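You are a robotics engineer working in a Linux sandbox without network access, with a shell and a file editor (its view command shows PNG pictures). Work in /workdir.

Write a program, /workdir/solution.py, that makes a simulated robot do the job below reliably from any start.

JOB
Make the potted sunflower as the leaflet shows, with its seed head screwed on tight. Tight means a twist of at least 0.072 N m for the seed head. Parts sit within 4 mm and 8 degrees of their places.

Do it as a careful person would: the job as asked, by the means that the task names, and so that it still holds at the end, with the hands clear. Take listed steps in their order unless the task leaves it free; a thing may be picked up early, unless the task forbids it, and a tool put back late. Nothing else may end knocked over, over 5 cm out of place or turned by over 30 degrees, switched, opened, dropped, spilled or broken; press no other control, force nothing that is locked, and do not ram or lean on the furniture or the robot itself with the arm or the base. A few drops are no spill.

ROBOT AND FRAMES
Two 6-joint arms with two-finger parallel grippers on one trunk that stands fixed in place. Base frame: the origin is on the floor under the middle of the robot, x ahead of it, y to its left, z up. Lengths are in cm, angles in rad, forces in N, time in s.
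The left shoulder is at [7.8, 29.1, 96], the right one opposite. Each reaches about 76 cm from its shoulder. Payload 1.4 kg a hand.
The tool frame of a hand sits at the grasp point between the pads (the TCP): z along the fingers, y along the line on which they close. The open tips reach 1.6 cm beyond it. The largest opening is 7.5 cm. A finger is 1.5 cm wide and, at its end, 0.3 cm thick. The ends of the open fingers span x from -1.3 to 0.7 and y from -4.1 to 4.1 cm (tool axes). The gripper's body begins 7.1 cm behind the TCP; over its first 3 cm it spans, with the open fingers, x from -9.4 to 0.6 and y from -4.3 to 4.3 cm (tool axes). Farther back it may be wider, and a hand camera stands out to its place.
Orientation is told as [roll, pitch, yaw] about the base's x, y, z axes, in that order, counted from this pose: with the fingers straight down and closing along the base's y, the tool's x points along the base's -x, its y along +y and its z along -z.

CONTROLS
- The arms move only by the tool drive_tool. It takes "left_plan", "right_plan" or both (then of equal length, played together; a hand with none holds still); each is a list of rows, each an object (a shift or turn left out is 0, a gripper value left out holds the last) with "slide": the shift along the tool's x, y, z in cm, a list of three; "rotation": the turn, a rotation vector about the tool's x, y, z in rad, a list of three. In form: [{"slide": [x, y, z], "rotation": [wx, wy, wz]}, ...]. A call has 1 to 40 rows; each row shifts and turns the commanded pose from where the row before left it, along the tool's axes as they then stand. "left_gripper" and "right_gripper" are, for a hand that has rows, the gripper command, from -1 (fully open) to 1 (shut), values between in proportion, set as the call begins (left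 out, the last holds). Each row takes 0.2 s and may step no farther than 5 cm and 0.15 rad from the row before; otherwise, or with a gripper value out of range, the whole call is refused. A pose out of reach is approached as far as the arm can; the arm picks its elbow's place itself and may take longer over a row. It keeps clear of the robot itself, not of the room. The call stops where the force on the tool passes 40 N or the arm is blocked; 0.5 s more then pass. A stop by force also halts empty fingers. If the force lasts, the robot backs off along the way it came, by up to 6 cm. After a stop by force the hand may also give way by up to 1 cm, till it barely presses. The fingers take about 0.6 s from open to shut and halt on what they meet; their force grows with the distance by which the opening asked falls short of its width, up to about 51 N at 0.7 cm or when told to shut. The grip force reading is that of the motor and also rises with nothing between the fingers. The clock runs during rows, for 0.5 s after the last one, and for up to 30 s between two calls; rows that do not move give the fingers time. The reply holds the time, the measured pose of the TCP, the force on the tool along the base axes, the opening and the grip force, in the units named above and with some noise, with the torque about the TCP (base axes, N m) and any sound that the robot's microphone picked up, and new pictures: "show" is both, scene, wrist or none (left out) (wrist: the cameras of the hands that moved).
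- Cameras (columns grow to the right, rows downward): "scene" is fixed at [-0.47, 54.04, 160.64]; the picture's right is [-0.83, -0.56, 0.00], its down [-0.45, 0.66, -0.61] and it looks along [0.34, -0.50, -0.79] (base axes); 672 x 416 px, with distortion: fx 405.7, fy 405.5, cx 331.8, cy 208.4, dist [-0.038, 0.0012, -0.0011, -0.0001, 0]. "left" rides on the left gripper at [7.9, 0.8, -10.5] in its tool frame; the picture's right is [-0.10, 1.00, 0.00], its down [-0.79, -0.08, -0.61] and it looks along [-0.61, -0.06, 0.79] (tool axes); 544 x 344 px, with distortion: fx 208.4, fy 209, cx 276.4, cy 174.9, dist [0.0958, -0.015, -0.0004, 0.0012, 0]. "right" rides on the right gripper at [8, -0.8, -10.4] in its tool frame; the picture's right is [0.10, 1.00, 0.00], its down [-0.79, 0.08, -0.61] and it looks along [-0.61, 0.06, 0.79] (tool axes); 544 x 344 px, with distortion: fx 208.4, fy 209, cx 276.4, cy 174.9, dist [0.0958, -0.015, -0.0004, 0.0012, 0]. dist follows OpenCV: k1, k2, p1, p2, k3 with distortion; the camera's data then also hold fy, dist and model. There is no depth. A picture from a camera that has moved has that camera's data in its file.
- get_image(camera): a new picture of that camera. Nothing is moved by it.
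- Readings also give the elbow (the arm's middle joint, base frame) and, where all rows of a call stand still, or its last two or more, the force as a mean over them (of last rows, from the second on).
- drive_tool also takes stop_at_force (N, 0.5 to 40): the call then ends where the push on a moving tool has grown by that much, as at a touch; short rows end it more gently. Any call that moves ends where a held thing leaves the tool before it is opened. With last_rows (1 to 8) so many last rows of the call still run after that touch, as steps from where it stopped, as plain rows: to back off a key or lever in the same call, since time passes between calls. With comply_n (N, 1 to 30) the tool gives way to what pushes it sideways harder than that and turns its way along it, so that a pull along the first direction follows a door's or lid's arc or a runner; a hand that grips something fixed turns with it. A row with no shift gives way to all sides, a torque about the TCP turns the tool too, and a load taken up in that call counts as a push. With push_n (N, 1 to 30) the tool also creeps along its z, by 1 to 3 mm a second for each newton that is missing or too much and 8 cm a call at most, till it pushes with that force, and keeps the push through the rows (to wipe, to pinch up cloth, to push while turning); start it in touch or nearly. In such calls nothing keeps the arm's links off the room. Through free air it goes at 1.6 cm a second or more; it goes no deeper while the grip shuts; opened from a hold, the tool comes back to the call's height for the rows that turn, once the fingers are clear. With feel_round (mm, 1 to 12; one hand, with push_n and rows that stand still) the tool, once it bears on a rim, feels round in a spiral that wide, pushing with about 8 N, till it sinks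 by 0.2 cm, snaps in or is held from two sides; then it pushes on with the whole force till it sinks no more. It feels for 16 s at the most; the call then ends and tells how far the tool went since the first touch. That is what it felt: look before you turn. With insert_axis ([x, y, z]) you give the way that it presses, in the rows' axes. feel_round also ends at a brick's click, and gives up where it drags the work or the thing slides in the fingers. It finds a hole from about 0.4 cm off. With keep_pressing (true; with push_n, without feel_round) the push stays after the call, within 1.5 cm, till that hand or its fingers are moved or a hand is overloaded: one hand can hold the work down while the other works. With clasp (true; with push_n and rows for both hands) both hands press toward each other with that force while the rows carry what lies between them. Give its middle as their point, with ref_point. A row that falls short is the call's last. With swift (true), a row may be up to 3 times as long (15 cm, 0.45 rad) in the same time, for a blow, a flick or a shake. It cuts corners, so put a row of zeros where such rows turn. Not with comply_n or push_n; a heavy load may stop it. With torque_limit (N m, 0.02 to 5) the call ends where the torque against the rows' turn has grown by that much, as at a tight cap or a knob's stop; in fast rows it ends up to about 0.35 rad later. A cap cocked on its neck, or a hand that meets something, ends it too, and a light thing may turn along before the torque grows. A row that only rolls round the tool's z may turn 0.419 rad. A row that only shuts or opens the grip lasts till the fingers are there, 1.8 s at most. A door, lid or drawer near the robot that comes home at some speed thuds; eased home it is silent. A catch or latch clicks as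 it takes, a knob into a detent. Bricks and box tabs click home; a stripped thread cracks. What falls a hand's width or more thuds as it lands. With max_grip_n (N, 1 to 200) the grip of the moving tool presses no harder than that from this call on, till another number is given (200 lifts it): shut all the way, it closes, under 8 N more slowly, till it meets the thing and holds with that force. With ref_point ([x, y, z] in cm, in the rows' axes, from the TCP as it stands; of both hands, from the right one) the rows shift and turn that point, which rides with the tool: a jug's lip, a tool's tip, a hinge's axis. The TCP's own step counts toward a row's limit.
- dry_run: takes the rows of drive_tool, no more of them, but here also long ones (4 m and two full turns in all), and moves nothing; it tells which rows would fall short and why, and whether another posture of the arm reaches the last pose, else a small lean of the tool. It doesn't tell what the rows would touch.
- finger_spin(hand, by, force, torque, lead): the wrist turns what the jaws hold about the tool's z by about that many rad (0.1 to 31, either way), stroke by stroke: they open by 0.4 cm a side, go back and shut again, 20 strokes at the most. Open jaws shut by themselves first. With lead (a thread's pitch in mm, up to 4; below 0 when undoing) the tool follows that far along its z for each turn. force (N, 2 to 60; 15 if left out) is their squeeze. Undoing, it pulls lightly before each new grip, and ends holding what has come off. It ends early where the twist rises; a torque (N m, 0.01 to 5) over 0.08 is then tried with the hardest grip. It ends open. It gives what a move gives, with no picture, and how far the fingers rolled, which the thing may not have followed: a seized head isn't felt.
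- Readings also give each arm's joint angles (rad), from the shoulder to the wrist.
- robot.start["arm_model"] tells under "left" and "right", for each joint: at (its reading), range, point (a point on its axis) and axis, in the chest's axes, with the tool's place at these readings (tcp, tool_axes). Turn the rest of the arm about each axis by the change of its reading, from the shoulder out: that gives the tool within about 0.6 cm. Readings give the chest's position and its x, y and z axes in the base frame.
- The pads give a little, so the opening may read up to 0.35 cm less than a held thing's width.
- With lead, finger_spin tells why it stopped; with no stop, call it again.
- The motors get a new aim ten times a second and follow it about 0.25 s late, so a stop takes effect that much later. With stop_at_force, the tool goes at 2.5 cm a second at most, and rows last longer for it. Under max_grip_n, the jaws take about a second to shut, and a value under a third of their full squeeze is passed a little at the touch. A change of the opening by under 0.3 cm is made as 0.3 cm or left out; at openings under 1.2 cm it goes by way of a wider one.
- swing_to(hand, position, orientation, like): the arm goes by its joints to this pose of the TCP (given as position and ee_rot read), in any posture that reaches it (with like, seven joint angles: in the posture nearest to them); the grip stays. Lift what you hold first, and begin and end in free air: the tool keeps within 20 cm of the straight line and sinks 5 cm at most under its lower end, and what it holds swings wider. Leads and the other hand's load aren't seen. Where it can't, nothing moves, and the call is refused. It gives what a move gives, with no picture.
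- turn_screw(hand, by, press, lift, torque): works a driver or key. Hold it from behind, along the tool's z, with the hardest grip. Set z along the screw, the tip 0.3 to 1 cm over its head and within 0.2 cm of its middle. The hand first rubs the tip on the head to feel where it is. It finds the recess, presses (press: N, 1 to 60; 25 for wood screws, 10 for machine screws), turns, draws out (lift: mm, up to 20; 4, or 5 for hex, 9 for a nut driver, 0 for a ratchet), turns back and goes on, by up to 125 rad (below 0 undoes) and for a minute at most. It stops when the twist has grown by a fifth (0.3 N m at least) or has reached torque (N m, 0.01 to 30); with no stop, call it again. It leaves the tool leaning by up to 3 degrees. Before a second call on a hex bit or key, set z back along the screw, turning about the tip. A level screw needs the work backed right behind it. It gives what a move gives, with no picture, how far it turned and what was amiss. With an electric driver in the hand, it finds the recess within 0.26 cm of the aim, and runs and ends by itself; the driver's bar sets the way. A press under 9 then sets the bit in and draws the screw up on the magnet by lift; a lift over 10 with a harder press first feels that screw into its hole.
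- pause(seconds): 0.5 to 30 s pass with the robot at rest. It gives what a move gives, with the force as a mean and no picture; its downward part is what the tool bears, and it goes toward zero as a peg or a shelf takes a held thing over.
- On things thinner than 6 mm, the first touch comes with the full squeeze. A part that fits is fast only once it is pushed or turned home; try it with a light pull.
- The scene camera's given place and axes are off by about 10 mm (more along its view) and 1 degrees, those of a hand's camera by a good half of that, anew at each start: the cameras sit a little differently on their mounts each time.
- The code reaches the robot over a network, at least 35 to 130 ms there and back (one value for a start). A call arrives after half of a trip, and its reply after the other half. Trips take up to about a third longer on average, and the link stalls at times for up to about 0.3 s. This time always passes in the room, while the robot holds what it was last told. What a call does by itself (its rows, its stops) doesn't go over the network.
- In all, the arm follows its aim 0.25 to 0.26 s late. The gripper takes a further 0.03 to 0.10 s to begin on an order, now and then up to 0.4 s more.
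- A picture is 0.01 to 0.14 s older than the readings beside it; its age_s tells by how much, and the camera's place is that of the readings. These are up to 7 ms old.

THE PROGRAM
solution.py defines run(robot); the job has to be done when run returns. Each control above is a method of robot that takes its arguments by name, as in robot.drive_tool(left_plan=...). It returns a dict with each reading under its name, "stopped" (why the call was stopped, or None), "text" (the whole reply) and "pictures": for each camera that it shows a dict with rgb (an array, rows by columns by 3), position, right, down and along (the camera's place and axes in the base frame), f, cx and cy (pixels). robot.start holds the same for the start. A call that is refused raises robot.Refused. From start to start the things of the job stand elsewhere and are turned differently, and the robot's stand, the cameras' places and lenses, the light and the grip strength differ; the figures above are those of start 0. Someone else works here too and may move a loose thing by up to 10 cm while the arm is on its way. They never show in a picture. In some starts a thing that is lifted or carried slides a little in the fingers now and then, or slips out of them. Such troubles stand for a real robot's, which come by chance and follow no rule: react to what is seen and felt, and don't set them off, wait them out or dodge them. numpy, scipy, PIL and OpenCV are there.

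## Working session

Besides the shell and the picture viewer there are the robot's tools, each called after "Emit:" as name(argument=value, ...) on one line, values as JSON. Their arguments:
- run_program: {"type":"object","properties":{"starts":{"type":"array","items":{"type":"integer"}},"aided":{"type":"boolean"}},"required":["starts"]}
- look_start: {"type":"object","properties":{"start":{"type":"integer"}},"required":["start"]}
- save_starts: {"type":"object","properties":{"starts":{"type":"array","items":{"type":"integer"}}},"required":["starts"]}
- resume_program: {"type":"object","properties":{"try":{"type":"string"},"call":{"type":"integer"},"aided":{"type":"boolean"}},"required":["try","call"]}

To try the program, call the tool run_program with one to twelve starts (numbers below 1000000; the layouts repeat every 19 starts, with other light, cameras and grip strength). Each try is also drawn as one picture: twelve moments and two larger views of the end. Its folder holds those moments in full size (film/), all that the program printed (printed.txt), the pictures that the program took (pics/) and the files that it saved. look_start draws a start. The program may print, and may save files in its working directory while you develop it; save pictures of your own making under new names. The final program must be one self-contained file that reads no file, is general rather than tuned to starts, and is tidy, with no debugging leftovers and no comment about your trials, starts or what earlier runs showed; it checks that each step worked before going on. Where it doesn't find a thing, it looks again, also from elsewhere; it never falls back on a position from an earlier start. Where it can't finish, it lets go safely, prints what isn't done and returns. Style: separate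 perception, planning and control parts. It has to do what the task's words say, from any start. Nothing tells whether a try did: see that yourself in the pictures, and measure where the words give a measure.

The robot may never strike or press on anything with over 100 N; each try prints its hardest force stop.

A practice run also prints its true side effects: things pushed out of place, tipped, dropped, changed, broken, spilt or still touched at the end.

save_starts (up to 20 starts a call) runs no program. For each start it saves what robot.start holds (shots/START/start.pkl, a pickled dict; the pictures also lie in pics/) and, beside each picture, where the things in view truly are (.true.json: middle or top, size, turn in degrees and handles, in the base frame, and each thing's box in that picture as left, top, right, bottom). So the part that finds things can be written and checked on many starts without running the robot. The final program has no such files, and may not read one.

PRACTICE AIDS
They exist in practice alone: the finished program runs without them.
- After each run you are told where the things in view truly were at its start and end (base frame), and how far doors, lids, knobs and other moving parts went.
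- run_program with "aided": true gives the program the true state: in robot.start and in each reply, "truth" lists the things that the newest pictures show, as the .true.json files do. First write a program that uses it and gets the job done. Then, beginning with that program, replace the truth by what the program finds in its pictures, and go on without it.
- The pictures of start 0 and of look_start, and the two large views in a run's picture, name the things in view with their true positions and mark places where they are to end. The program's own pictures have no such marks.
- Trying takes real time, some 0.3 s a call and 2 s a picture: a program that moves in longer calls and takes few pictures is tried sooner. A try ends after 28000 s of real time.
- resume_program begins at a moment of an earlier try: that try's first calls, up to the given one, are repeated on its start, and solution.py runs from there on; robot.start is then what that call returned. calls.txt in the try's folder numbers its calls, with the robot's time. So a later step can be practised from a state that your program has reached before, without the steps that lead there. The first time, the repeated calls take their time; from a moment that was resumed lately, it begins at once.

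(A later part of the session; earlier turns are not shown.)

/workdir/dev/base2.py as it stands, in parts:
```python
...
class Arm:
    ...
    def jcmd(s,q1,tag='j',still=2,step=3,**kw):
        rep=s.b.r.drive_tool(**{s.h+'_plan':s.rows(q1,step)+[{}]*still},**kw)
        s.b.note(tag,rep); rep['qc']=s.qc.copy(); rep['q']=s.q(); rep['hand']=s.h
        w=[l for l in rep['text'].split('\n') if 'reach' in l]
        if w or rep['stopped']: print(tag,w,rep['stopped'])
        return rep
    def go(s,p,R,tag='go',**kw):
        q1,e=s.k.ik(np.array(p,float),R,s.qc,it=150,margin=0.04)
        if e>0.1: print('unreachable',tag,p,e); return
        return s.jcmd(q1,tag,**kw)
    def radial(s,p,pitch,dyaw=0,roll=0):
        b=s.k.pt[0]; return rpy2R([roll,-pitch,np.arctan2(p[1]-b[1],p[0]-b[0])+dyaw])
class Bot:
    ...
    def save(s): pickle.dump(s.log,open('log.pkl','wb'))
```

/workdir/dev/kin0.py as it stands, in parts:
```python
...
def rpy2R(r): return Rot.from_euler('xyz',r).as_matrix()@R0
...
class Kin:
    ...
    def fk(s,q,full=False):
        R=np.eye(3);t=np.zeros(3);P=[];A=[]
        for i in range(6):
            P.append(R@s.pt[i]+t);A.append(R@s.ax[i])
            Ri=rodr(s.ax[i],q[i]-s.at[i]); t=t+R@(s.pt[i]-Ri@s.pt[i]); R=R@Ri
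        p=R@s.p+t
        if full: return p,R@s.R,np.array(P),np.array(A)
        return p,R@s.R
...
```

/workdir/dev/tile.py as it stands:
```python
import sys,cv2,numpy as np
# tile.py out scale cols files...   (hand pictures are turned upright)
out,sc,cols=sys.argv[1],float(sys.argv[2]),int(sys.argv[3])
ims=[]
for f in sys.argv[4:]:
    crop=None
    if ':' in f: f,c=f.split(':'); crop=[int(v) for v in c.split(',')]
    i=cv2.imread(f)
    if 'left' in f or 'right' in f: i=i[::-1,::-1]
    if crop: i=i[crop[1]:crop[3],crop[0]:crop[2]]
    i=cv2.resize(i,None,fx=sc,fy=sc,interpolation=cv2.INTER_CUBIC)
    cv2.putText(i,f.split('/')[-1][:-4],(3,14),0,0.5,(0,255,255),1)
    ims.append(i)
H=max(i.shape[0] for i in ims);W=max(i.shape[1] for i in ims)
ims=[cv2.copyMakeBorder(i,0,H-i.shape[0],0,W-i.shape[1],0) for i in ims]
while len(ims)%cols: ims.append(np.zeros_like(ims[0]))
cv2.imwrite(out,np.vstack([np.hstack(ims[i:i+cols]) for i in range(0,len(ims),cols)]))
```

```bash
cd /workdir; d=$(ls -d runs/*/ | tail -1); head -c 700 $d/printed.txt; python3 -c "
import sys; sys.path.insert(0,'dev')
from kin0 import *
np.set_printoptions(linewidth=200,suppress=True)
L=pickle.load(open('$d/log.pkl','rb'))
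k=Kin(L[0][1],'right')
for j in range(6):
    S=[r for t,r in L if t=='id%d'%j]
    print(j,'cmd',np.round([1000*(r['qc'][j]-S[6]['qc'][j]) for r in S]))
    print(j,'q  ',np.round([1000*(r['q'][j]-S[6]['qc'][j]) for r in S],1))
    def tau(r):
        p,R,P,A=k.fk(r['q'],True); return np.cross(A,(p-P)/100)@r['right_ft_force']+A@r['right_moment']
    print(j,'tau',np.round([tau(r)[j] for r in S],2))
S=[r for t,r in L if t.startswith('rnd')]
prev=S[0]['q']
for a,c in list(zip(S[::2],S[1::2]))[1:20]:
    print(np.round(c['q']-prev,2),np.round(1000*(a['qc']-a['q'])),np.round(1000*(c['qc']-c['q'])),np.round(tau(c),2)); prev=c['q']
"
```

```text
{'stopped': None, 'text': 'every row is in reach', 'every row is in reach': '', 'truth': [{'name': 'plaster-filled flower pot', 'centre': [61.1, 2.6, 79.4], 'size': [11.4, 11.4, 8.8], 'yaw': -83.0, 'tilt': 0, 'foot_top_z': [75.0, 83.8]}, {'name': 'sunflower stem', 'centre': [50.9, -36.4, 85.6], 'size': [1.7, 1.7, 19.6], 'yaw': -99.0, 'tilt': 0, 'foot_top_z': [75.8, 95.4]}, {'name': 'leaf pair', 'centre': [38.7, -37.1, 76.9], 'size': [14.4, 3.4, 2.2], 'yaw': -126.0, 'tilt': 0, 'foot_top_z': [75.8, 78.0]}, {'name': 'calyx', 'centre': [56.9, 14.0, 76.4], 'size': [6.4, 5.7, 1.2], 'yaw': 93.0, 'tilt': 0, 'foot_top_z': [75.8, 77.0]}, {'name': 'large petal ring', 'centre': [47.6, 38.4, 76.6], 'size0 cmd [ 60.  50.  40.  30.  20.  10.   0. -20. -60. -50. -40. -30. -20. -10.   0.  20.   0.]
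0 q   [ 48.6  46.9  41.3  35.3  24.2  14.6   9.2 -11.1 -52.7 -48.6 -44.1 -34.7 -24.6 -13.8  -4.1  17.8   9. ]
0 tau [-0.2   0.05  0.09  0.23  0.06  0.36  0.14 -0.21  0.03  0.44 -0.29 -0.42 -0.21 -0.29  0.27  0.14 -0.3 ]
1 cmd [ 60.  50.  40.  30.  20.  10.   0. -20. -60. -50. -40. -30. -20. -10.   0.  20.   0.]
1 q   [ 52.6  51.9  51.5  51.5  51.6  34.9  23.7   7.8 -42.4 -42.1 -42.2 -42.1 -35.4 -28.9 -14.6   6.9   6.6]
1 tau [ 0.18  0.31  0.25  0.1   0.13  0.55 -0.18  0.22  0.23  0.13 -0.29  0.13  0.2  -0.12 -0.19 -0.06  0.16]
2 cmd [ 60.  50.  40.  30.  20.  10.   0. -20. -60. -50. -40. -30. -20. -10.   0.  20.   0.]
2 q   [ 38.7  38.8  39.   38.6  28.3  21.7  16.5  -3.7 -49.  -49.2 -49.5 -48.3 -40.7 -29.7 -20.1  -0.8  -0.1]
2 tau [-0.32 -0.17  0.17  0.24  0.61  0.07  0.45  0.73  0.45  0.93 -0.01 -0.1  -0.61 -0.43 -0.61 -0.24  0.14]
3 cmd [ 60.  50.  40.  30.  20.  10.   0. -20. -60. -50. -40. -30. -20. -10.   0.  20.   0.]
3 q   [ 47.9  47.7  46.6  46.9  36.   19.3  17.3  -6.7 -34.9 -44.4 -43.6 -38.  -35.9 -24.   -9.9   7.6   7.5]
3 tau [-0.03  0.01  0.33  0.3   0.22 -0.08 -0.12 -0.14  0.13 -0.29  0.04  0.07 -0.01 -0.14  0.12  0.02 -0.07]
4 cmd [ 60.  50.  40.  30.  20.  10.   0. -20. -60. -50. -40. -30. -20. -10.   0.  20.   0.]
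4 q   [ 50.2  50.4  47.8  38.6  27.9  19.4  10.9  -8.6 -51.  -49.9 -47.  -40.8 -35.3 -24.6 -14.6   7.5   3.4]
4 tau [-0.07 -0.05 -0.08  0.01 -0.05 -0.18  0.03  0.09 -0.02 -0.19 -0.02 -0.05 -0.04 -0.17 -0.05  0.02  0.04]
5 cmd [ 60.  50.  40.  30.  20.  10.   0. -20. -60. -50. -40. -30. -20. -10.   0.  20.   0.]
5 q   [ 47.9  47.3  47.   38.9  28.2  19.7  12.7  -8.7 -51.5 -50.2 -49.4 -39.  -36.2 -21.8  -7.5  11.5   9.3]
5 tau [ 0.    0.02 -0.04 -0.01 -0.02  0.01  0.01  0.03 -0.05 -0.01 -0.03 -0.01 -0.01 -0.03  0.02 -0.04  0.1 ]
[ 0.1   0.04 -0.26  0.03 -0.15 -0.13] [  7.  10.  -6.   7. -10. -10.] [  6.  10.  -6.   7. -11. -10.] [ 0.1   0.22  0.78  0.65 -0.05  0.11]
[-0.29  0.02 -0.11  0.31  0.14  0.19] [ -2.  14. -15.   9.  10.  13.] [ -2.  13. -13.   7.   9.   9.] [-0.    0.14  0.62  0.52 -0.03  0.03]
[ 0.63 -0.17  0.37 -0.32  0.07  0.29] [  5. -15.   5.  -5.  11.  13.] [  5. -15.   5.  -5.  11.  12.] [-0.07  0.08 -0.42 -0.41  0.05 -0.02]
[-0.5  -0.57  0.48 -0.09 -0.07 -0.17] [-11. -13.  17. -17. -13. -11.] [-10. -13.  16. -15. -13. -12.] [ 0.04 -0.46 -0.83 -0.26 -0.01  0.04]
[ 0.48  0.55 -0.59  0.01 -0.02 -0.03] [  7.  18. -28.  14.  -7. -12.] [  7.  17. -27.  12.  -7. -11.] [ 0.42  0.18  0.86  0.71 -0.16  0.08]
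[-0.36 -0.08  0.44 -0.36  0.06  0.1 ] [ -7. -21.  17. -16.   7.   7.] [ -7. -21.  17. -16.   6.   5.] [-0.03 -0.32 -0.82 -0.5  -0.01 -0.04]
[ 0.15 -0.3   0.01  0.16  0.12  0.16] [14. -9. 15. 16. 14. 14.] [14. -9. 15. 14. 13. 13.] [-0.26  0.02 -0.18 -0.17  0.11 -0.04]
[-0.17  0.33 -0.27  0.25 -0.05 -0.02] [ -2.   8. -18.  12.  -7.  -4.] [ -2.   8. -17.  11.  -7.  -3.] [-0.28 -0.03  0.55  0.52  0.13  0.01]
[-0.1   0.29 -0.41  0.25 -0.12 -0.42] [ -4.  14. -16.   9.  -8. -10.] [ -4.  14. -15.   8.  -7.  -9.] [-0.16  0.51  0.86  0.51  0.1   0.03]
[ 0.01 -0.   -0.05  0.09  0.1   0.46] [  3. -27. -12.   8.  12.  16.] [  2. -26. -11.   7.  11.  14.] [ 0.08  0.22  0.33  0.16 -0.04 -0.  ]
[ 0.25 -0.39  0.47 -0.16  0.1   0.28] [ 14. -18.  13.  -7.  14.  18.] [ 14. -18.  13.  -5.  13.  16.] [ 0.03 -0.13 -0.68 -0.47  0.01 -0.02]
[-0.19 -0.07  0.39 -0.51 -0.01 -0.22] [-10. -20.  15. -11. -12. -10.] [-10. -19.  14.  -9. -10.  -7.] [ 0.72 -0.08 -0.6  -0.45 -0.38  0.16]
[-0.03  0.21 -0.59  0.48  0.02  0.17] [ -9.  15. -21.  16.  11.  11.] [ -9.  16. -20.  14.  10.   9.] [ 0.16  0.25  0.38  0.17 -0.07 -0.02]
[ 0.38  0.01  0.27 -0.6  -0.13 -0.37] [  4.  -2.  17. -14. -13. -14.] [  4.  -1.  17. -12. -12. -12.] [-0.55 -0.23 -0.4  -0.2   0.25 -0.03]
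[-0.09 -0.25  0.04  0.2   0.01  0.02] [ -6. -21.  26.   9.   8.  11.] [ -6. -21.  22.   8.   7.   8.] [ 0.2  -0.3  -0.52 -0.28 -0.12  0.03]
[-0.13  0.18 -0.02 -0.05  0.02  0.04] [ -3.   6. -13. -10.  12.  15.] [ -2.   4. -11.  -9.  13.  13.] [-0.16  0.19  0.99  0.76  0.07 -0.04]
[ 0.1   0.4  -0.78  0.69 -0.09 -0.28] [  7.  24. -26.  17.  -8. -12.] [  6.  23. -24.  15.  -8. -11.] [-0.12  0.43  0.88  0.68  0.04  0.01]
[ 0.01 -0.04  0.53 -0.77 -0.25 -0.24] [ 10. -21.  14. -17. -14. -10.] [ 10. -20.  13. -15. -13.  -8.] [-0.06 -0.11 -0.79 -0.62  0.06 -0.04]
[-0.41 -0.34  0.05  0.2   0.06  0.12] [  1. -18.  15.   9.  16.  17.] [  1. -18.  14.  10.  17.  17.] [ 0.16 -0.25 -0.72 -0.54 -0.09 -0.05]
```

```bash
cd /workdir; cat dev/base2.py > solution.py; cat >> solution.py <<'EOF'
def run(robot):
    b=Bot(robot); L=b.L; R=b.R
    T={t['name']:np.array(t['centre']) for t in robot.start['truth']}
    for A,s in ((L,1),(R,-1)):
        p=[30,30*s,100]; A.go(p,A.radial(p,0.1),show='wrist')
        for g in (0.3,1,-1): A.jcmd(A.qc,'grip',still=6,show='wrist',**{A.h+'_gripper':g})
    for A,names in ((L,['calyx','large petal ring','seed head']),(R,['leaf pair','small petal ring'])):
        for n in names:
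            c=T[n]
            for dz,pitch,dy,back in ((12,0.0,0,0),(4,0.0,0,0),(4,0.3,0,-2),(4,0.6,0,-3),(4,0.5,0.5,-3),(9,0.5,-0.5,0)):
                p=c+[-back,0,dz]; 
                if n=='small petal ring' and dy>0: continue
                A.go(p,A.radial(p,pitch,dy),n,show='wrist')
            p=c+[-6,0,18]; A.go(p,A.radial(p,0.4))
    c=T['plaster-filled flower pot']
    for d,pitch in (([0,0,15],0.4),([0,0,9],0.4),([2,0,9],0.7),([-8,0,4],0.8),([-9,0,16],0.6)):
        p=c+d; L.go(p,L.radial(p,pitch),'pot',show='wrist')
    p=[30,30,100]; L.go(p,L.radial(p,0.1))
    c=T['sunflower stem']
    for d,pitch in (([-10,0,12],0.6),([-6,0,10],0.8),([-1,0,10],0.9),([2,0,14],0.9),([-1,0,5],0.8),([-1,0,-3],0.7),([-8,0,3],0.9)):
        p=c+d; R.go(p,R.radial(p,pitch),'stem',show='wrist')
    b.save()
EOF
```

```text
(no output)
```

Emit:
run_program(starts=[0], aided=true)

```text
start 0: the program ran to its end; ended at 112 s after 55 calls; force stops 0; side effects: none; picture: runs/006_start0/film.png
truly, at the start (base frame, cm): plaster-filled flower pot middle [53.8, 5.6, 79.4], turned 78.0 degrees; sunflower stem middle [49.2, -27.7, 85.6], turned -81.0 degrees; leaf pair middle [41.5, -31.4, 76.9], turned -75.0 degrees; calyx middle [46.3, 27.9, 76.4], turned -73.0 degrees; large petal ring middle [33.9, 37.6, 76.6], turned 8.0 degrees; small petal ring middle [42.6, -14.9, 76.6], turned 26.0 degrees; seed head middle [33.6, 19.8, 76.7], turned 76.0 degrees; petal board middle [40.9, 30.8, 75.7], turned -92.0 degrees; stem board middle [43.3, -19.5, 76.7], turned -81.0 degrees; glue gun plug middle [30.8, -50.0, 60.0], turned -90.0 degrees
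truly, at the end (base frame, cm): plaster-filled flower pot middle [53.8, 5.5, 79.4], turned 76.0 degrees; sunflower stem middle [49.6, -27.6, 85.6], turned -81.0 degrees; leaf pair middle [41.5, -31.4, 76.9], turned -75.0 degrees; calyx middle [46.3, 27.9, 76.4], turned -73.0 degrees; large petal ring middle [33.9, 37.6, 76.6], turned 8.0 degrees; small petal ring middle [42.6, -14.9, 76.6], turned 26.0 degrees; seed head middle [41.5, 21.9, 76.7], turned 77.0 degrees; stem board middle [43.3, -19.5, 76.7], turned -81.0 degrees; petal board middle [40.9, 30.8, 75.7], turned -92.0 degrees; tan rubber band middle [70.1, -45.1, 75.1]; glue gun plug middle [30.8, -50.0, 60.0], turned -90.0 degrees; white stamen bunch middle [74.9, -42.7, 75.7], turned -90.0 degrees; green floral tape roll middle [61.0, 44.5, 75.6], turned -90.0 degrees; green stem wire middle [73.8, -48.1, 75.1], turned -90.0 degrees; green pipe cleaner middle [82.6, -33.2, 75.3]
```

```bash
cd /workdir; d=$(ls -d runs/*/ | tail -1); echo $d; python3 -c "
import pickle,os
L=pickle.load(open('$d/log.pkl','rb'))
fs=sorted(f for f in os.listdir('$d/pics') if f.endswith('png') and not f.startswith('000'))
S=[(i,t) for i,(t,r) in enumerate(L) if i and r['pictures']]
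print([(i,t,f[:-4]) for (i,t),f in zip(S,fs)])
"
```

```text
runs/006_start0/
[(1, 'go', '001_left'), (2, 'grip', '002_left'), (3, 'grip', '003_left'), (4, 'grip', '005_left'), (5, 'go', '006_right'), (6, 'grip', '007_right'), (7, 'grip', '009_right'), (8, 'grip', '010_right'), (9, 'calyx', '011_left'), (10, 'calyx', '013_left'), (11, 'calyx', '014_left'), (12, 'calyx', '015_left'), (13, 'calyx', '016_left'), (14, 'calyx', '018_left'), (16, 'large petal ring', '020_left'), (17, 'large petal ring', '022_left'), (18, 'large petal ring', '023_left'), (19, 'large petal ring', '024_left'), (20, 'large petal ring', '025_left'), (21, 'large petal ring', '027_left'), (23, 'seed head', '029_left'), (24, 'seed head', '031_left'), (25, 'seed head', '032_left'), (26, 'seed head', '033_left'), (27, 'seed head', '034_left'), (28, 'seed head', '036_left'), (30, 'leaf pair', '038_right'), (31, 'leaf pair', '040_right'), (32, 'leaf pair', '041_right'), (33, 'leaf pair', '042_right'), (34, 'leaf pair', '043_right'), (35, 'leaf pair', '045_right'), (37, 'small petal ring', '047_right'), (38, 'small petal ring', '049_right'), (39, 'small petal ring', '050_right'), (40, 'small petal ring', '051_right'), (41, 'small petal ring', '052_right'), (43, 'pot', '055_left'), (44, 'pot', '057_left'), (45, 'pot', '058_left'), (46, 'pot', '059_left'), (47, 'pot', '061_left'), (49, 'stem', '064_right'), (50, 'stem', '065_right'), (51, 'stem', '066_right'), (52, 'stem', '067_right'), (53, 'stem', '069_right'), (54, 'stem', '070_right'), (55, 'stem', '071_right')]
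```

```bash
cd /workdir; d=runs/006_start0/pics; c=190,110,350,270; python3 dev/tile.py v/a.png 2.5 4 $d/013_left.png:$c $d/014_left.png:$c $d/015_left.png:$c $d/016_left.png:$c $d/022_left.png:$c $d/023_left.png:$c $d/024_left.png:$c $d/025_left.png:$c $d/040_right.png:$c $d/041_right.png:$c $d/042_right.png:$c $d/043_right.png:$c $d/049_right.png:$c $d/050_right.png:$c $d/051_right.png:$c $d/052_right.png:$c
python3 dev/tile.py v/b.png 1 3 $d/{001_left,002_left,003_left,055_left,057_left,058_left,059_left,064_right,065_right,066_right,067_right,069_right,070_right,071_right,032_left}.png
```

```text
(no output)
```

View /workdir/v/a.png

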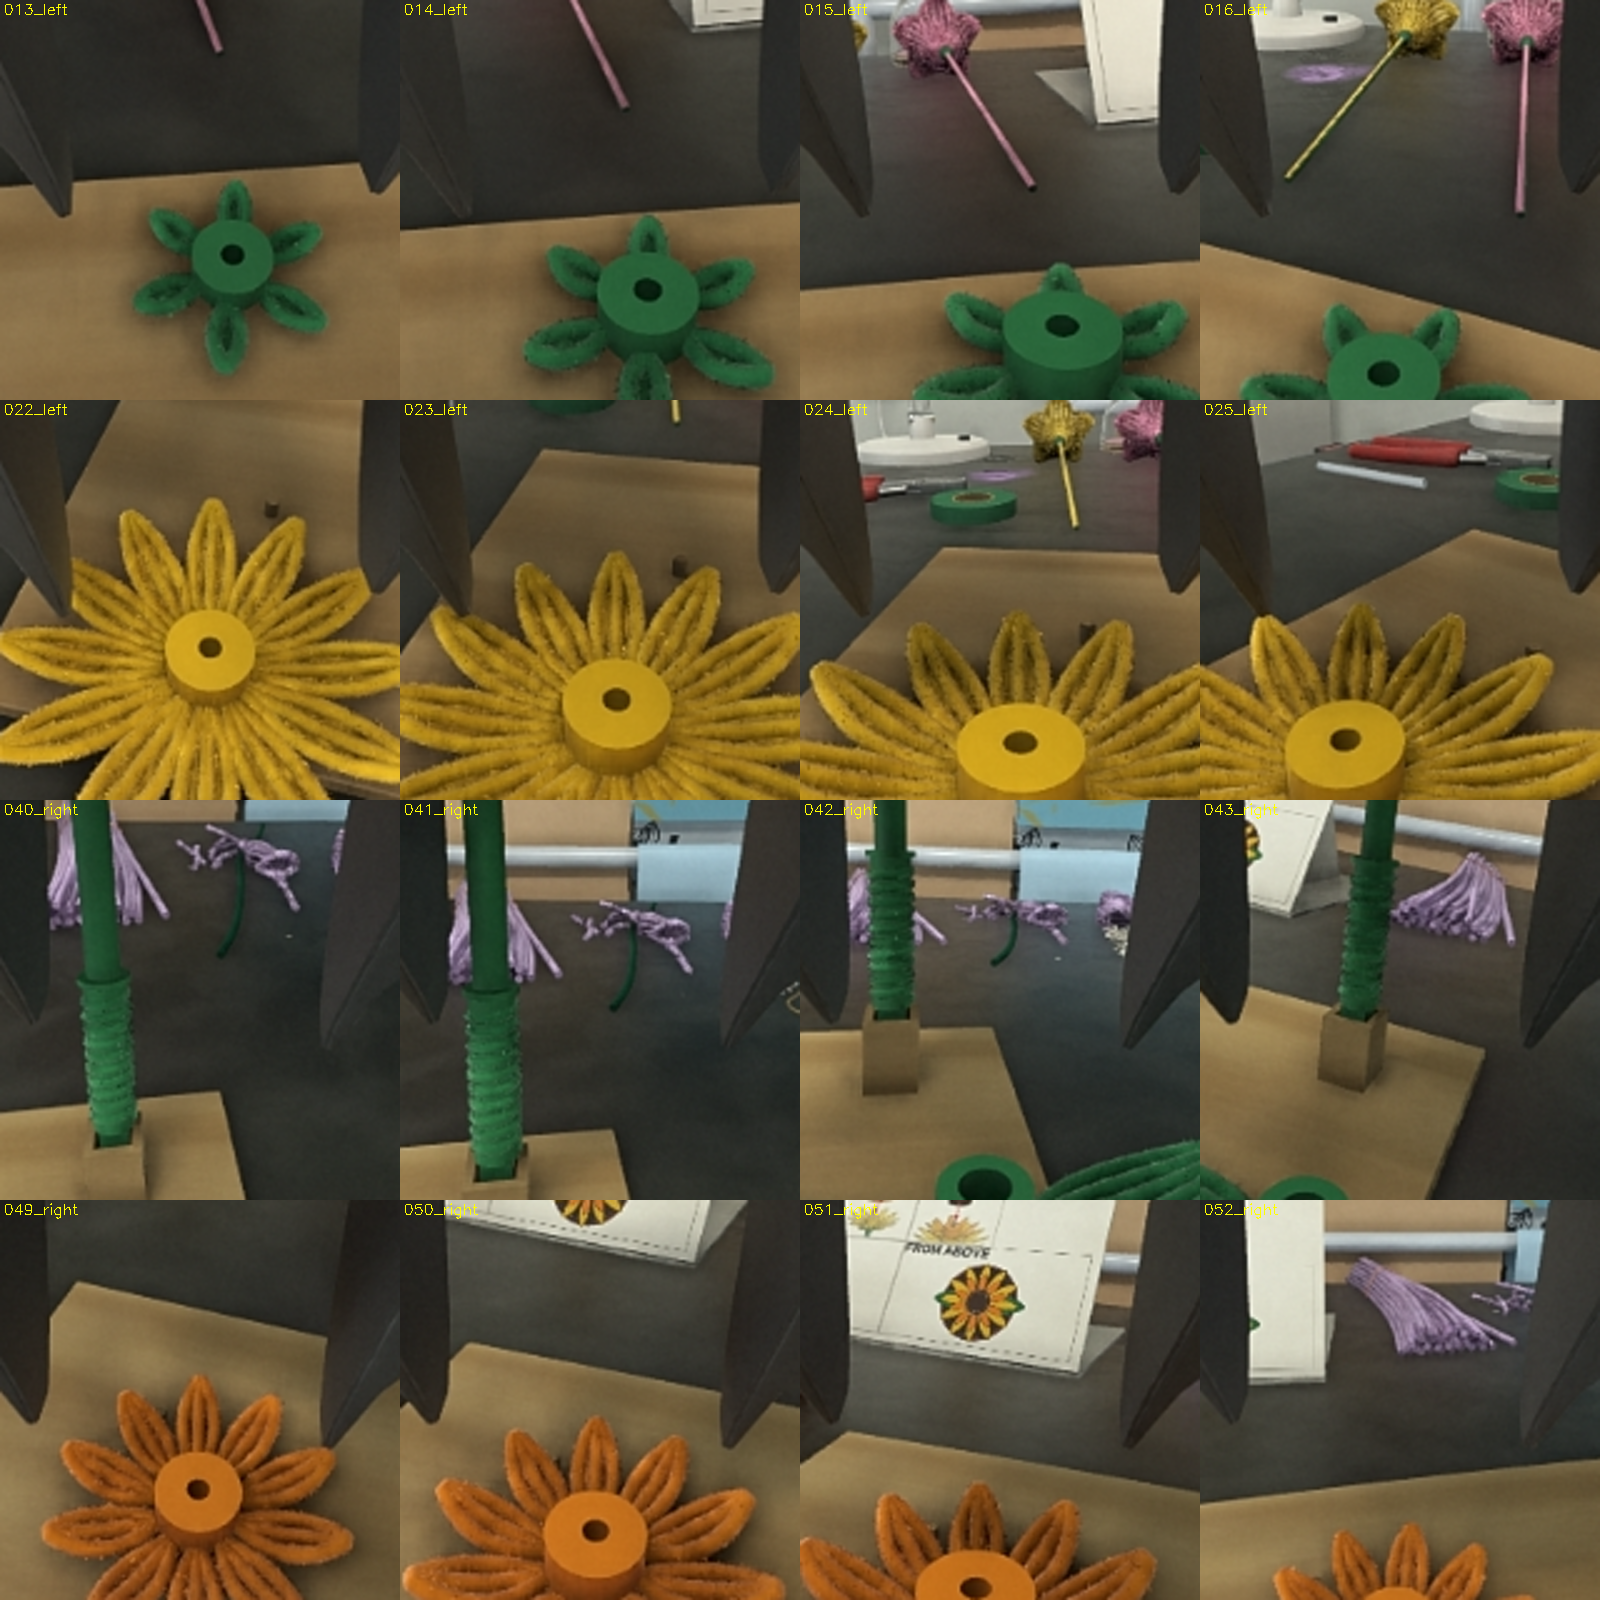

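View /workdir/v/b.png

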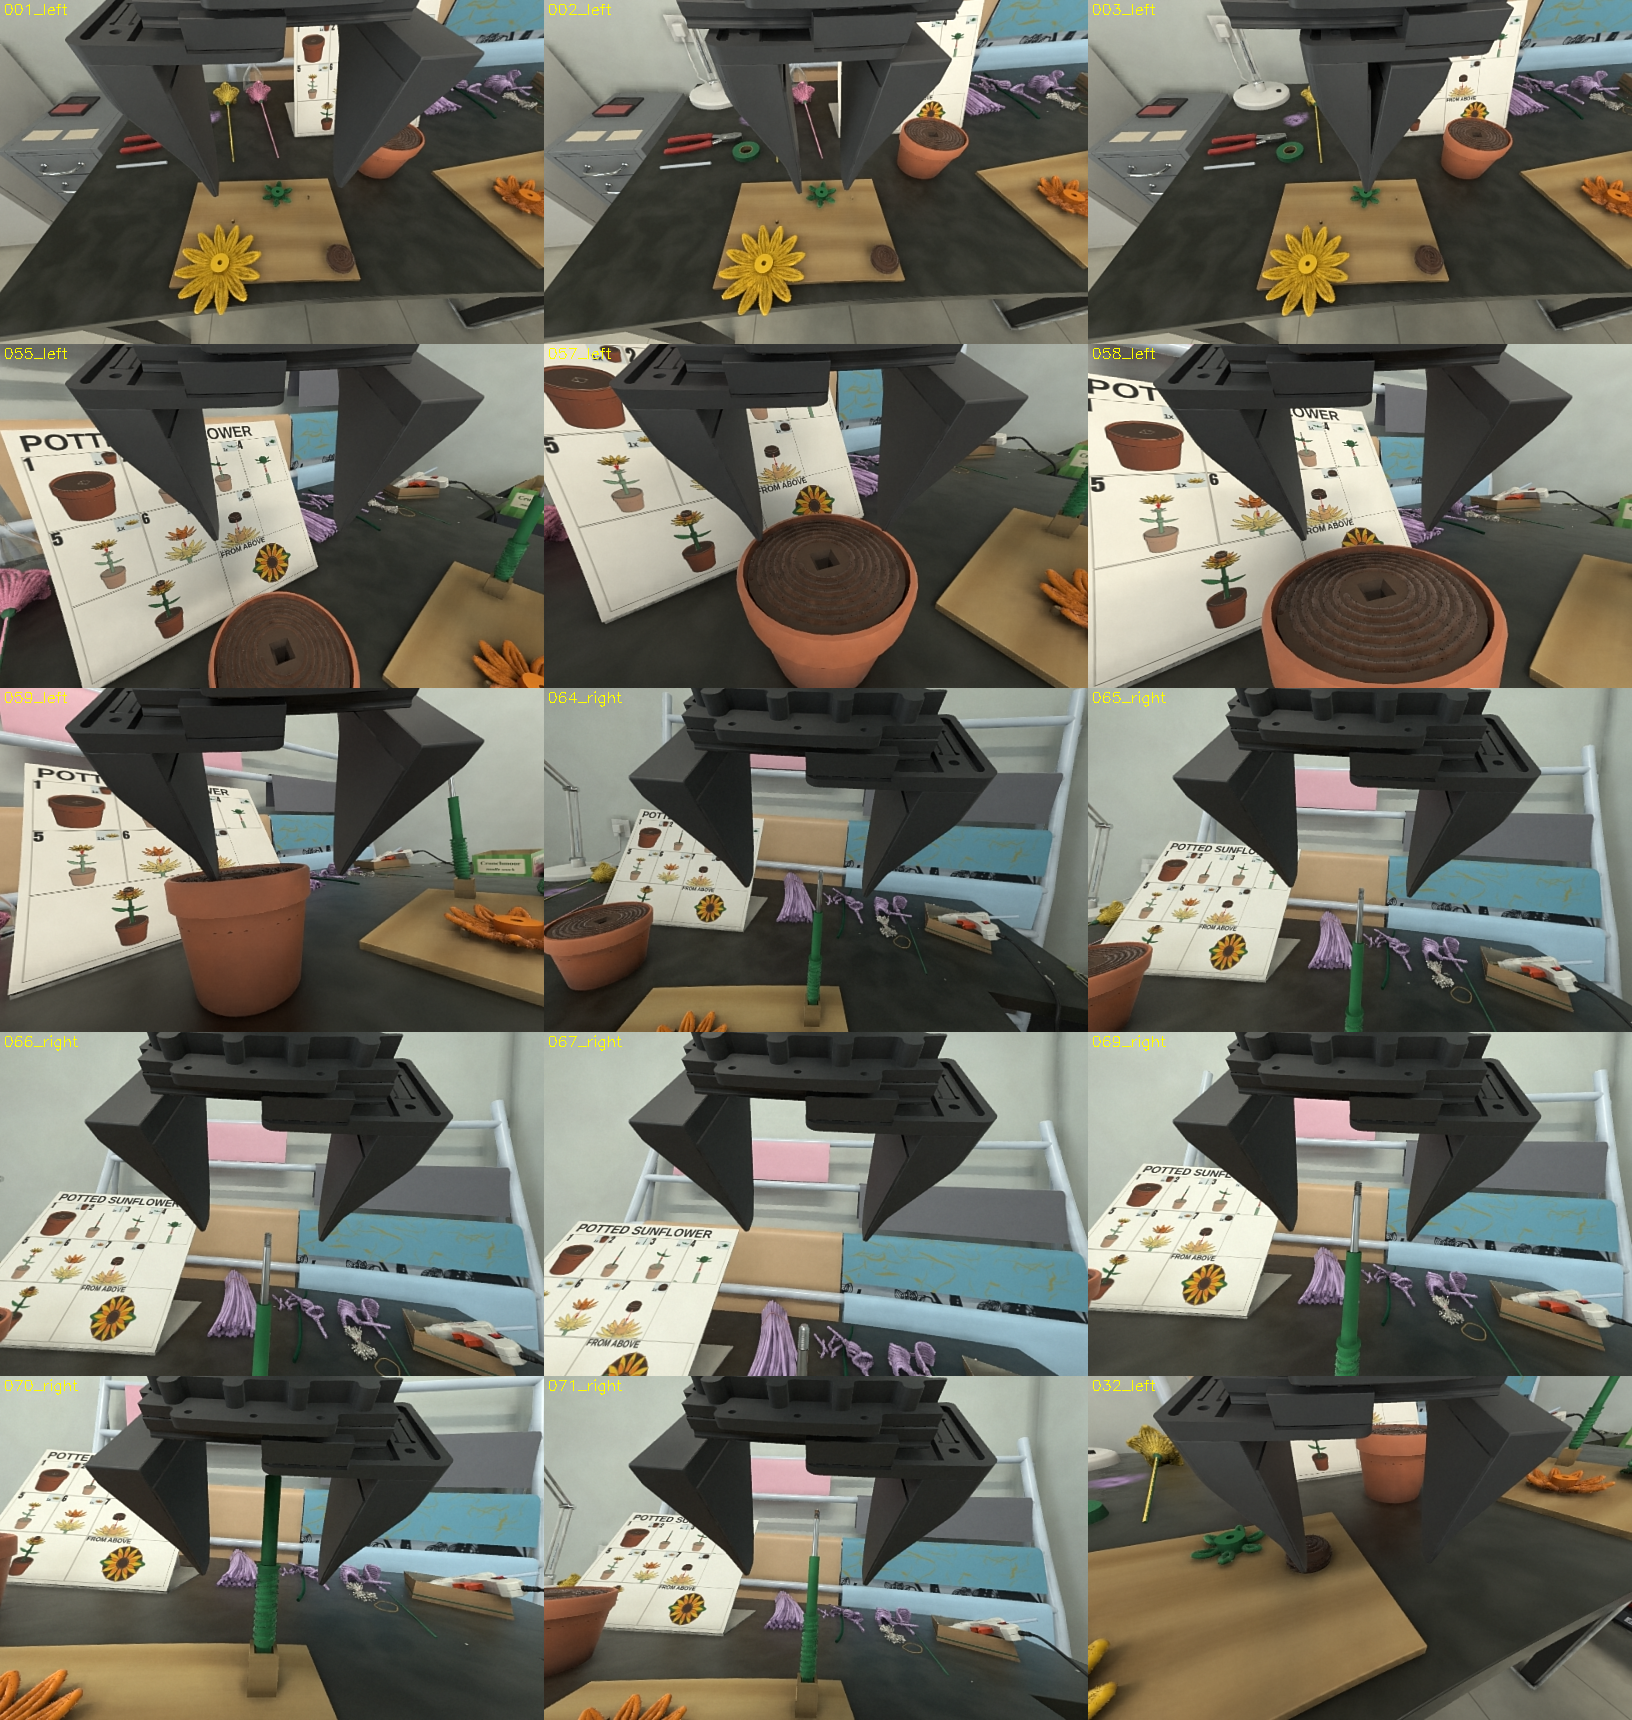

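```bash
cd /workdir; cat > dev/sfm.py <<'EOF'
import sys,pickle,numpy as np,cv2
sys.path.insert(0,'/workdir/dev')
from kin0 import *
from scipy.optimize import least_squares
from scipy.sparse import lil_matrix
np.set_printoptions(linewidth=200,suppress=True,precision=3)
def KD(p): return np.array([[p['f'],0,p['cx']],[0,p['fy'],p['cy']],[0,0,1.]]),np.array(p['dist'],float)
def norm(p,uv):
    K,D=KD(p); return cv2.undistortPointsIter(np.array(uv,float).reshape(-1,1,2),K,D,None,None,(3,30,1e-8)).reshape(-1,2)
def camR(p): return Rot.from_matrix(np.array([p['right'],p['down'],p['along']]).T).as_matrix()
def proj(p,X,R=None,c=None):
    R=camR(p) if R is None else R; c=p['position'] if c is None else c
    Y=(np.atleast_2d(X)-c)@R; K,D=KD(p)
    return cv2.projectPoints(Y,np.zeros(3),np.zeros(3),K,D)[0].reshape(-1,2),Y[:,2]
def views(run):
    L=pickle.load(open(run+'/log.pkl','rb')); V=[]
    for i,(t,r) in enumerate(L):
        for h in ('left','right'):
            if h in r.get('pictures',{}) and h+'_position' in r:
                V.append(dict(i=i,tag=t,h=h,pic=r['pictures'][h],r=r))
    return L,V
def bores(v,T):
    p=v['pic']; im=p['rgb']; hsv=cv2.cvtColor(cv2.GaussianBlur(im,(0,0),0.6),cv2.COLOR_RGB2HSV).astype(float); out=[]
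    for n,hr,top in (('calyx',(55,90),1.2),('large petal ring',(17,32),1.2),('small petal ring',(6,17),1.2)):
        X=np.array([*T[n]['centre'][:2],75.8+top]); uv,z=proj(p,X)
        if z[0]<3 or z[0]>33 or not(10<uv[0,0]<534 and 10<uv[0,1]<334): continue
        s=208/z[0]; g=hsv[...,2]
        a=cv2.GaussianBlur(g,(0,0),0.18*s); k=np.zeros((61,61),np.float32); cv2.circle(k,(30,30),int(round(0.6*s)),1,1); 
        ok=((hsv[...,0]>hr[0])&(hsv[...,0]<hr[1])&(hsv[...,1]>(110 if n=='calyx' else 180))).astype(np.float32)
        mn=cv2.erode(cv2.GaussianBlur(g*ok,(0,0),0.5),k.astype(np.uint8))
        sc=mn-a; yy,xx=np.mgrid[:344,:544]; sc[np.hypot(xx-uv[0,0],yy-uv[0,1])>35]=-99
        y,x=np.unravel_index(sc.argmax(),sc.shape)
        if sc[y,x]<15: continue
        w=np.clip(mn[y,x]-g,0,None)*(np.hypot(xx-x,yy-y)<0.6*s); w=np.minimum(w,0.6*w.max())
        out.append((X,np.array([(w*xx).sum(),(w*yy).sum()])/w.sum()))
    return out
def solve(run,hands=('left','right')):
    L,V=views(run); T={t['name']:t for t in L[0][1]['truth']}
    V=[v for v in V if v['h'] in hands]
    sift=cv2.SIFT_create(contrastThreshold=0.015)
    for v in V:
        g=cv2.cvtColor(v['pic']['rgb'],cv2.COLOR_RGB2GRAY); m=np.full(g.shape,255,np.uint8)
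        cv2.fillPoly(m,[np.array([(185,135),(215,135),(215,275),(330,275),(325,135),(350,135),(490,300),(480,344),(50,344),(55,280)])],0)
        kp,de=sift.detectAndCompute(g,m); v['uv']=np.array([k.pt for k in kp])-0.25; v['de']=de; v['n']=norm(v['pic'],v['uv'])
        v['R']=camR(v['pic']); v['c']=np.array(v['pic']['position']); v['b']=bores(v,T)
    par={}
    def find(a):
        while par.setdefault(a,a)!=a: a=par[a]
        return a
    bf=cv2.BFMatcher()
    for a in range(len(V)):
        for b in range(a):
            ms=[m[0] for m in bf.knnMatch(V[a]['de'],V[b]['de'],k=2) if m[0].distance<0.7*m[1].distance]
            if len(ms)<15: continue
            A=V[a]['n'][[m.queryIdx for m in ms]];B=V[b]['n'][[m.trainIdx for m in ms]]
            E,inl=cv2.findEssentialMat(A,B,np.eye(3),cv2.RANSAC,0.999,0.7/208)
            if inl is None or inl.sum()<14: continue
            for m,o in zip(ms,inl.ravel()):
                if o: par[find((a,m.queryIdx))]=find((b,m.trainIdx))
    tr={}
    for k in list(par): tr.setdefault(find(k),[]).append(k)
    P=[];obs=[]
    for t in tr.values():
        if len(t)<3 or len({a for a,_ in t})<len(t): continue
        D=[V[a]['R']@np.r_[V[a]['n'][i],1] for a,i in t]; D=[d/np.linalg.norm(d) for d in D]
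        M=[np.eye(3)-np.outer(d,d) for d in D]
        if np.linalg.eigvalsh(sum(M))[0]<0.01: continue
        X=np.linalg.solve(sum(M),sum(m@V[a]['c'] for m,(a,_) in zip(M,t)))
        Y=[(X-V[a]['c'])@V[a]['R'] for a,_ in t]
        if min(y[2] for y in Y)<5 or max(np.linalg.norm(y[:2]/y[2]-V[a]['n'][i]) for y,(a,i) in zip(Y,t))>0.12: continue
        for a,i in t: obs.append((a,len(P),*V[a]['n'][i]))
        P.append(X)
    obs=np.array(obs); P=np.array(P); ci=obs[:,0].astype(int); pi=obs[:,1].astype(int); nv=len(V)
    bo=[(a,*X,*norm(v['pic'],uv)[0]) for a,v in enumerate(V) for X,uv in v['b']]; bo=np.array(bo); bi=bo[:,0].astype(int)
    print(len(V),'views',len(P),'pts',len(obs),'obs',len(bo),'bores')
    R=np.array([v['R'] for v in V]); c=np.array([v['c'] for v in V]); Ri=R.copy(); c0=c.copy()
    def blk(ci,X,n):
        Y=np.einsum('ni,nij->nj',X-c[ci],R[ci]); r=208*(Y[:,:2]/Y[:,2:]-n)
        Jy=np.zeros((len(Y),2,3)); Jy[:,0,0]=Jy[:,1,1]=1/Y[:,2]; Jy[:,:,2]=-Y[:,:2]/Y[:,2:]**2; Jy*=208
        JX=Jy@R[ci].transpose(0,2,1); Jw=np.cross(JX,(X-c[ci])[:,None,:])
        return r,np.concatenate([Jw,-JX],2),JX
    for it in range(40):
        s=max(0.6,20*0.8**it); r,Jc,JX=blk(ci,P[pi],obs[:,2:]); w=1/(1+(r**2).sum(1)/s**2)
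        rb,Jb,_=blk(bi,bo[:,1:4],bo[:,4:]); wb=3/(1+(rb**2).sum(1)/(2*s)**2)
        H=np.zeros((nv,6,nv,6)); g=np.zeros((nv,6)); Hp=np.zeros((len(P),3,3))+1e-3*np.eye(3); gp=np.zeros((len(P),3)); W=np.zeros((nv,6,len(P),3))
        for I,J,rr,ww in ((ci,Jc,r,w),(bi,Jb,rb,wb)):
            for a in range(nv):
                k=I==a; H[a,:,a,:]+=np.einsum('n,nij,nik->jk',ww[k],J[k],J[k]); g[a]+=np.einsum('n,nij,ni->j',ww[k],J[k],rr[k])
        for a in range(nv):
            H[a,:,a,:]+=np.diag([100]*3+[0.3]*3); g[a]+=np.r_[100*Rot.from_matrix(R[a]@Ri[a].T).as_rotvec(),0.3*(c[a]-c0[a])]
        np.add.at(Hp,pi,np.einsum('n,nij,nik->njk',w,JX,JX)); np.add.at(gp,pi,np.einsum('n,nij,ni->nj',w,JX,r))
        W[ci,:,pi,:]=np.einsum('n,nij,nik->njk',w,Jc,JX)
        Hi=np.linalg.inv(Hp); W=W.reshape(nv*6,len(P),3); WH=np.einsum('apj,pjk->apk',W,Hi)
        S=H.reshape(nv*6,-1)-WH.reshape(nv*6,-1)@W.reshape(nv*6,-1).T
        d=-np.linalg.solve(S,g.ravel()-WH.reshape(nv*6,-1)@gp.ravel()); dp=-np.einsum('pjk,pk->pj',Hi,gp+np.einsum('apj,a->pj',W,d))
        d=d.reshape(nv,6); R=Rot.from_rotvec(d[:,:3]).as_matrix()@R; c=c+d[:,3:]; P=P+np.clip(dp,-10,10)
    sd=0.3*np.sqrt(np.diag(np.linalg.inv(S))).reshape(nv,6)
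    print('median err',np.median(np.linalg.norm(r,axis=1)),np.median(np.linalg.norm(rb,axis=1)))
    for a,v in enumerate(V):
        v['Rt']=R[a]; v['ct']=c[a]; v['sd']=sd[a]; v['nobs']=int(((ci==a)&(w>0.5)).sum())
        for k in ('de','uv','n'): del v[k]
    pickle.dump((V,T),open(run+'/sfm.pkl','wb')); return V
if __name__=='__main__':
    for v in solve(sys.argv[1]):
        Rh=rpy2R(v['r'][v['h']+'_ee_rot']); e=Rot.from_matrix(v['Rt']@v['R'].T)
        print(v['i'],v['h'][0],v['nobs'],len(v['b']),'rot base',np.round(np.degrees(e.as_rotvec()),1),'tool',np.round(np.degrees(e.as_rotvec())@Rh,1),'dc',np.round(v['ct']-v['c'],2),'sd',np.round(np.degrees(v['sd'][:3].max()),2),np.round(v['sd'][3:].max(),2))
EOF
time python3 dev/sfm.py runs/006_start0
```

```text
51 views 376 pts 1751 obs 25 bores
median err 0.16191247816244345 0.04137116164773721
0 l 23 0 rot base [ 0.6 -1.1  1.6] tool [-0.6 -1.  -1.6] dc [ 0.45 -0.63 -1.27] sd 0.24 0.15
0 r 42 0 rot base [-1.9 -3.8 -1. ] tool [ 1.9 -3.9  1. ] dc [ 0.58 -0.7  -0.35] sd 0.22 0.22
1 l 20 1 rot base [ 0.4 -0.2  1.6] tool [-0.5 -0.2 -1.5] dc [ 0.79 -0.28 -0.08] sd 0.33 0.23
2 l 14 1 rot base [ 0.3 -0.2  1.6] tool [-0.5 -0.2 -1.6] dc [ 0.74 -0.25 -0.14] sd 0.38 0.25
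3 l 14 1 rot base [ 0.1 -0.3  1.5] tool [-0.3 -0.3 -1.5] dc [ 0.7  -0.11 -0.18] sd 0.34 0.2
4 l 25 1 rot base [ 0.1 -0.1  1.5] tool [-0.3 -0.1 -1.4] dc [ 0.83 -0.12 -0.05] sd 0.28 0.19
5 r 48 0 rot base [ 0.3 -4.6 -1.3] tool [-0.2 -4.6  1.3] dc [ 0.68 -0.23 -0.15] sd 0.22 0.18
6 r 61 0 rot base [ 0.3 -4.6 -1.3] tool [-0.2 -4.6  1.3] dc [ 0.68 -0.26 -0.15] sd 0.21 0.18
7 r 57 0 rot base [ 0.3 -4.6 -1.3] tool [-0.2 -4.6  1.3] dc [ 0.7  -0.26 -0.15] sd 0.21 0.18
8 r 48 0 rot base [ 0.4 -4.6 -1.3] tool [-0.2 -4.6  1.3] dc [ 0.63 -0.3  -0.15] sd 0.22 0.18
9 l 1 1 rot base [ 1.2 -0.8 -0.1] tool [-1.3 -0.8  0.1] dc [0.26 0.3  0.09] sd 1.41 0.48
10 l 1 1 rot base [ 0.5 -0.7  0.9] tool [-0.5 -0.7 -0.9] dc [-0.05  0.68  0.36] sd 1.23 0.42
11 l 1 1 rot base [ 1.6 -0.4  1.2] tool [-1.9 -0.3 -0.7] dc [ 0.54  0.29 -0.36] sd 1.45 0.36
12 l 3 1 rot base [0.7 0.4 1.1] tool [-1.2  0.5 -0.6] dc [0.49 0.49 0.19] sd 1.28 0.41
13 l 21 1 rot base [-0.6 -0.6  0.4] tool [ 0.5 -0.3 -0.8] dc [ 0.6   1.06 -0.41] sd 0.39 0.24
14 l 25 1 rot base [-0.3  0.5  0.6] tool [ 0.2  0.3 -0.8] dc [ 1.13 -0.05 -0.19] sd 0.39 0.22
16 l 13 1 rot base [0.2 0.1 1.2] tool [-0.2 -0.  -1.2] dc [0.41 0.41 0.01] sd 0.31 0.17
17 l 6 1 rot base [1.2 0.4 1.7] tool [-1.3  0.1 -1.6] dc [ 0.34  0.13 -0.44] sd 1.12 0.31
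18 l 16 1 rot base [-0.3 -0.8  1.3] tool [ 0.1 -0.8 -1.4] dc [ 0.2   0.68 -0.58] sd 0.3 0.09
19 l 14 1 rot base [-0.3 -1.1  1.1] tool [-0.2 -1.  -1.2] dc [ 0.2   0.65 -0.32] sd 0.28 0.08
20 l 0 1 rot base [0.6 0.2 0.6] tool [-0.8 -0.3 -0.2] dc [-0.18  0.3   0.1 ] sd 1.55 0.44
21 l 4 1 rot base [-0.7 -0.   0.9] tool [ 0.2 -0.2 -1.1] dc [0.51 0.5  0.  ] sd 0.62 0.45
23 l 6 1 rot base [ 0.6 -1.3  2.1] tool [-1.  -1.  -2.1] dc [ 0.28 -0.56 -0.89] sd 0.49 0.24
24 l 3 1 rot base [-0.8 -0.6  2. ] tool [ 0.5 -0.9 -2. ] dc [ 0.63  0.08 -0.76] sd 0.78 0.34
25 l 0 0 rot base [0. 0. 0.] tool [0. 0. 0.] dc [0. 0. 0.] sd 1.72 0.55
26 l 11 0 rot base [-0.3  0.5  0.7] tool [ 0.   0.4 -0.8] dc [0.62 0.   0.23] sd 0.62 0.46
27 l 11 0 rot base [-0.   0.2  1.4] tool [-0.7  0.2 -1.2] dc [0.86 0.17 0.2 ] sd 0.61 0.49
28 l 10 0 rot base [-0.6  0.7  0.5] tool [ 0.6  0.  -0.9] dc [ 0.96 -0.17  0.04] sd 0.56 0.48
30 r 33 1 rot base [ 0.  -4.5 -1. ] tool [-0.2 -4.5  1. ] dc [ 0.2  -0.21 -0.66] sd 0.23 0.15
31 r 31 0 rot base [ 1.1 -5.7 -1. ] tool [-1.  -5.7  1. ] dc [ 0.35 -0.24 -0.8 ] sd 0.22 0.13
32 r 56 0 rot base [ 1.1 -4.6 -0.9] tool [-0.8 -4.6  1.2] dc [ 0.24 -0.35  0.28] sd 0.2 0.11
33 r 65 0 rot base [ 1.  -4.1 -0.9] tool [-0.5 -4.   1.4] dc [-0.07 -0.29  0.67] sd 0.21 0.11
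34 r 0 0 rot base [0. 0. 0.] tool [0. 0. 0.] dc [0. 0. 0.] sd 1.72 0.55
35 r 23 0 rot base [ 0.5 -4.2 -1.1] tool [-1.7 -3.4  2.2] dc [ 0.29 -0.56  0.73] sd 0.33 0.32
37 r 3 1 rot base [ 1.7 -3.  -1.3] tool [-0.4 -3.4  1.3] dc [0.43 0.57 0.32] sd 0.64 0.43
38 r 2 1 rot base [ 0.9 -3.4 -1.5] tool [ 0.4 -3.5  1.5] dc [ 0.21  0.84 -0.25] sd 1.16 0.3
39 r 9 1 rot base [ 2.4 -3.2 -1. ] tool [-0.7 -3.9  1.2] dc [-0.2   0.56  0.54] sd 0.24 0.15
40 r 26 1 rot base [ 2.9 -3.4 -0.9] tool [-0.7 -4.2  1.5] dc [-0.31  0.46  0.88] sd 0.22 0.11
41 r 14 1 rot base [ 3.2 -3.8 -1.2] tool [-2.6 -3.5  2.7] dc [0.07 0.23 0.69] sd 0.21 0.11
43 l 80 1 rot base [-0.3  0.7  0.6] tool [ 0.2  0.5 -0.8] dc [ 1.33 -0.08 -0.64] sd 0.21 0.11
44 l 41 0 rot base [-0.1  0.6  0.7] tool [ 0.1  0.4 -0.8] dc [ 1.11  0.09 -0.98] sd 0.29 0.12
45 l 52 0 rot base [-0.3  1.1  0.1] tool [ 0.5  0.8 -0.6] dc [ 0.99 -0.14 -0.45] sd 0.27 0.11
46 l 46 0 rot base [-0.2  0.9  0.3] tool [ 0.2  0.7 -0.7] dc [0.99 0.25 0.18] sd 0.32 0.17
47 l 57 0 rot base [-0.1  0.6  0.6] tool [-0.1  0.4 -0.7] dc [ 1.2  -0.17 -0.43] sd 0.25 0.13
49 r 52 0 rot base [ 1.6 -4.4 -0.9] tool [-0.6 -4.5  1.5] dc [ 0.35 -0.33  0.59] sd 0.23 0.17
50 r 87 0 rot base [ 1.8 -4.3 -0.9] tool [-0.5 -4.4  1.7] dc [ 0.07 -0.22  0.91] sd 0.21 0.14
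51 r 101 0 rot base [ 1.8 -4.2 -0.8] tool [-0.4 -4.3  1.7] dc [-0.1  -0.28  0.99] sd 0.21 0.12
52 r 64 0 rot base [ 1.8 -4.1 -0.8] tool [-0.4 -4.2  1.8] dc [-0.05 -0.32  1.06] sd 0.22 0.14
53 r 101 0 rot base [ 1.8 -4.3 -1. ] tool [-0.4 -4.4  1.8] dc [-0.1  -0.17  0.84] sd 0.2 0.11
54 r 91 0 rot base [ 1.6 -4.2 -1. ] tool [-0.4 -4.3  1.7] dc [-0.13 -0.01  0.71] sd 0.2 0.1
55 r 79 0 rot base [ 1.8 -4.2 -1.1] tool [-0.2 -4.3  1.9] dc [-0.19 -0.24  1.16] sd 0.2 0.12
real	0m22.388s
user	0m25.286s
sys	0m0.893s
```

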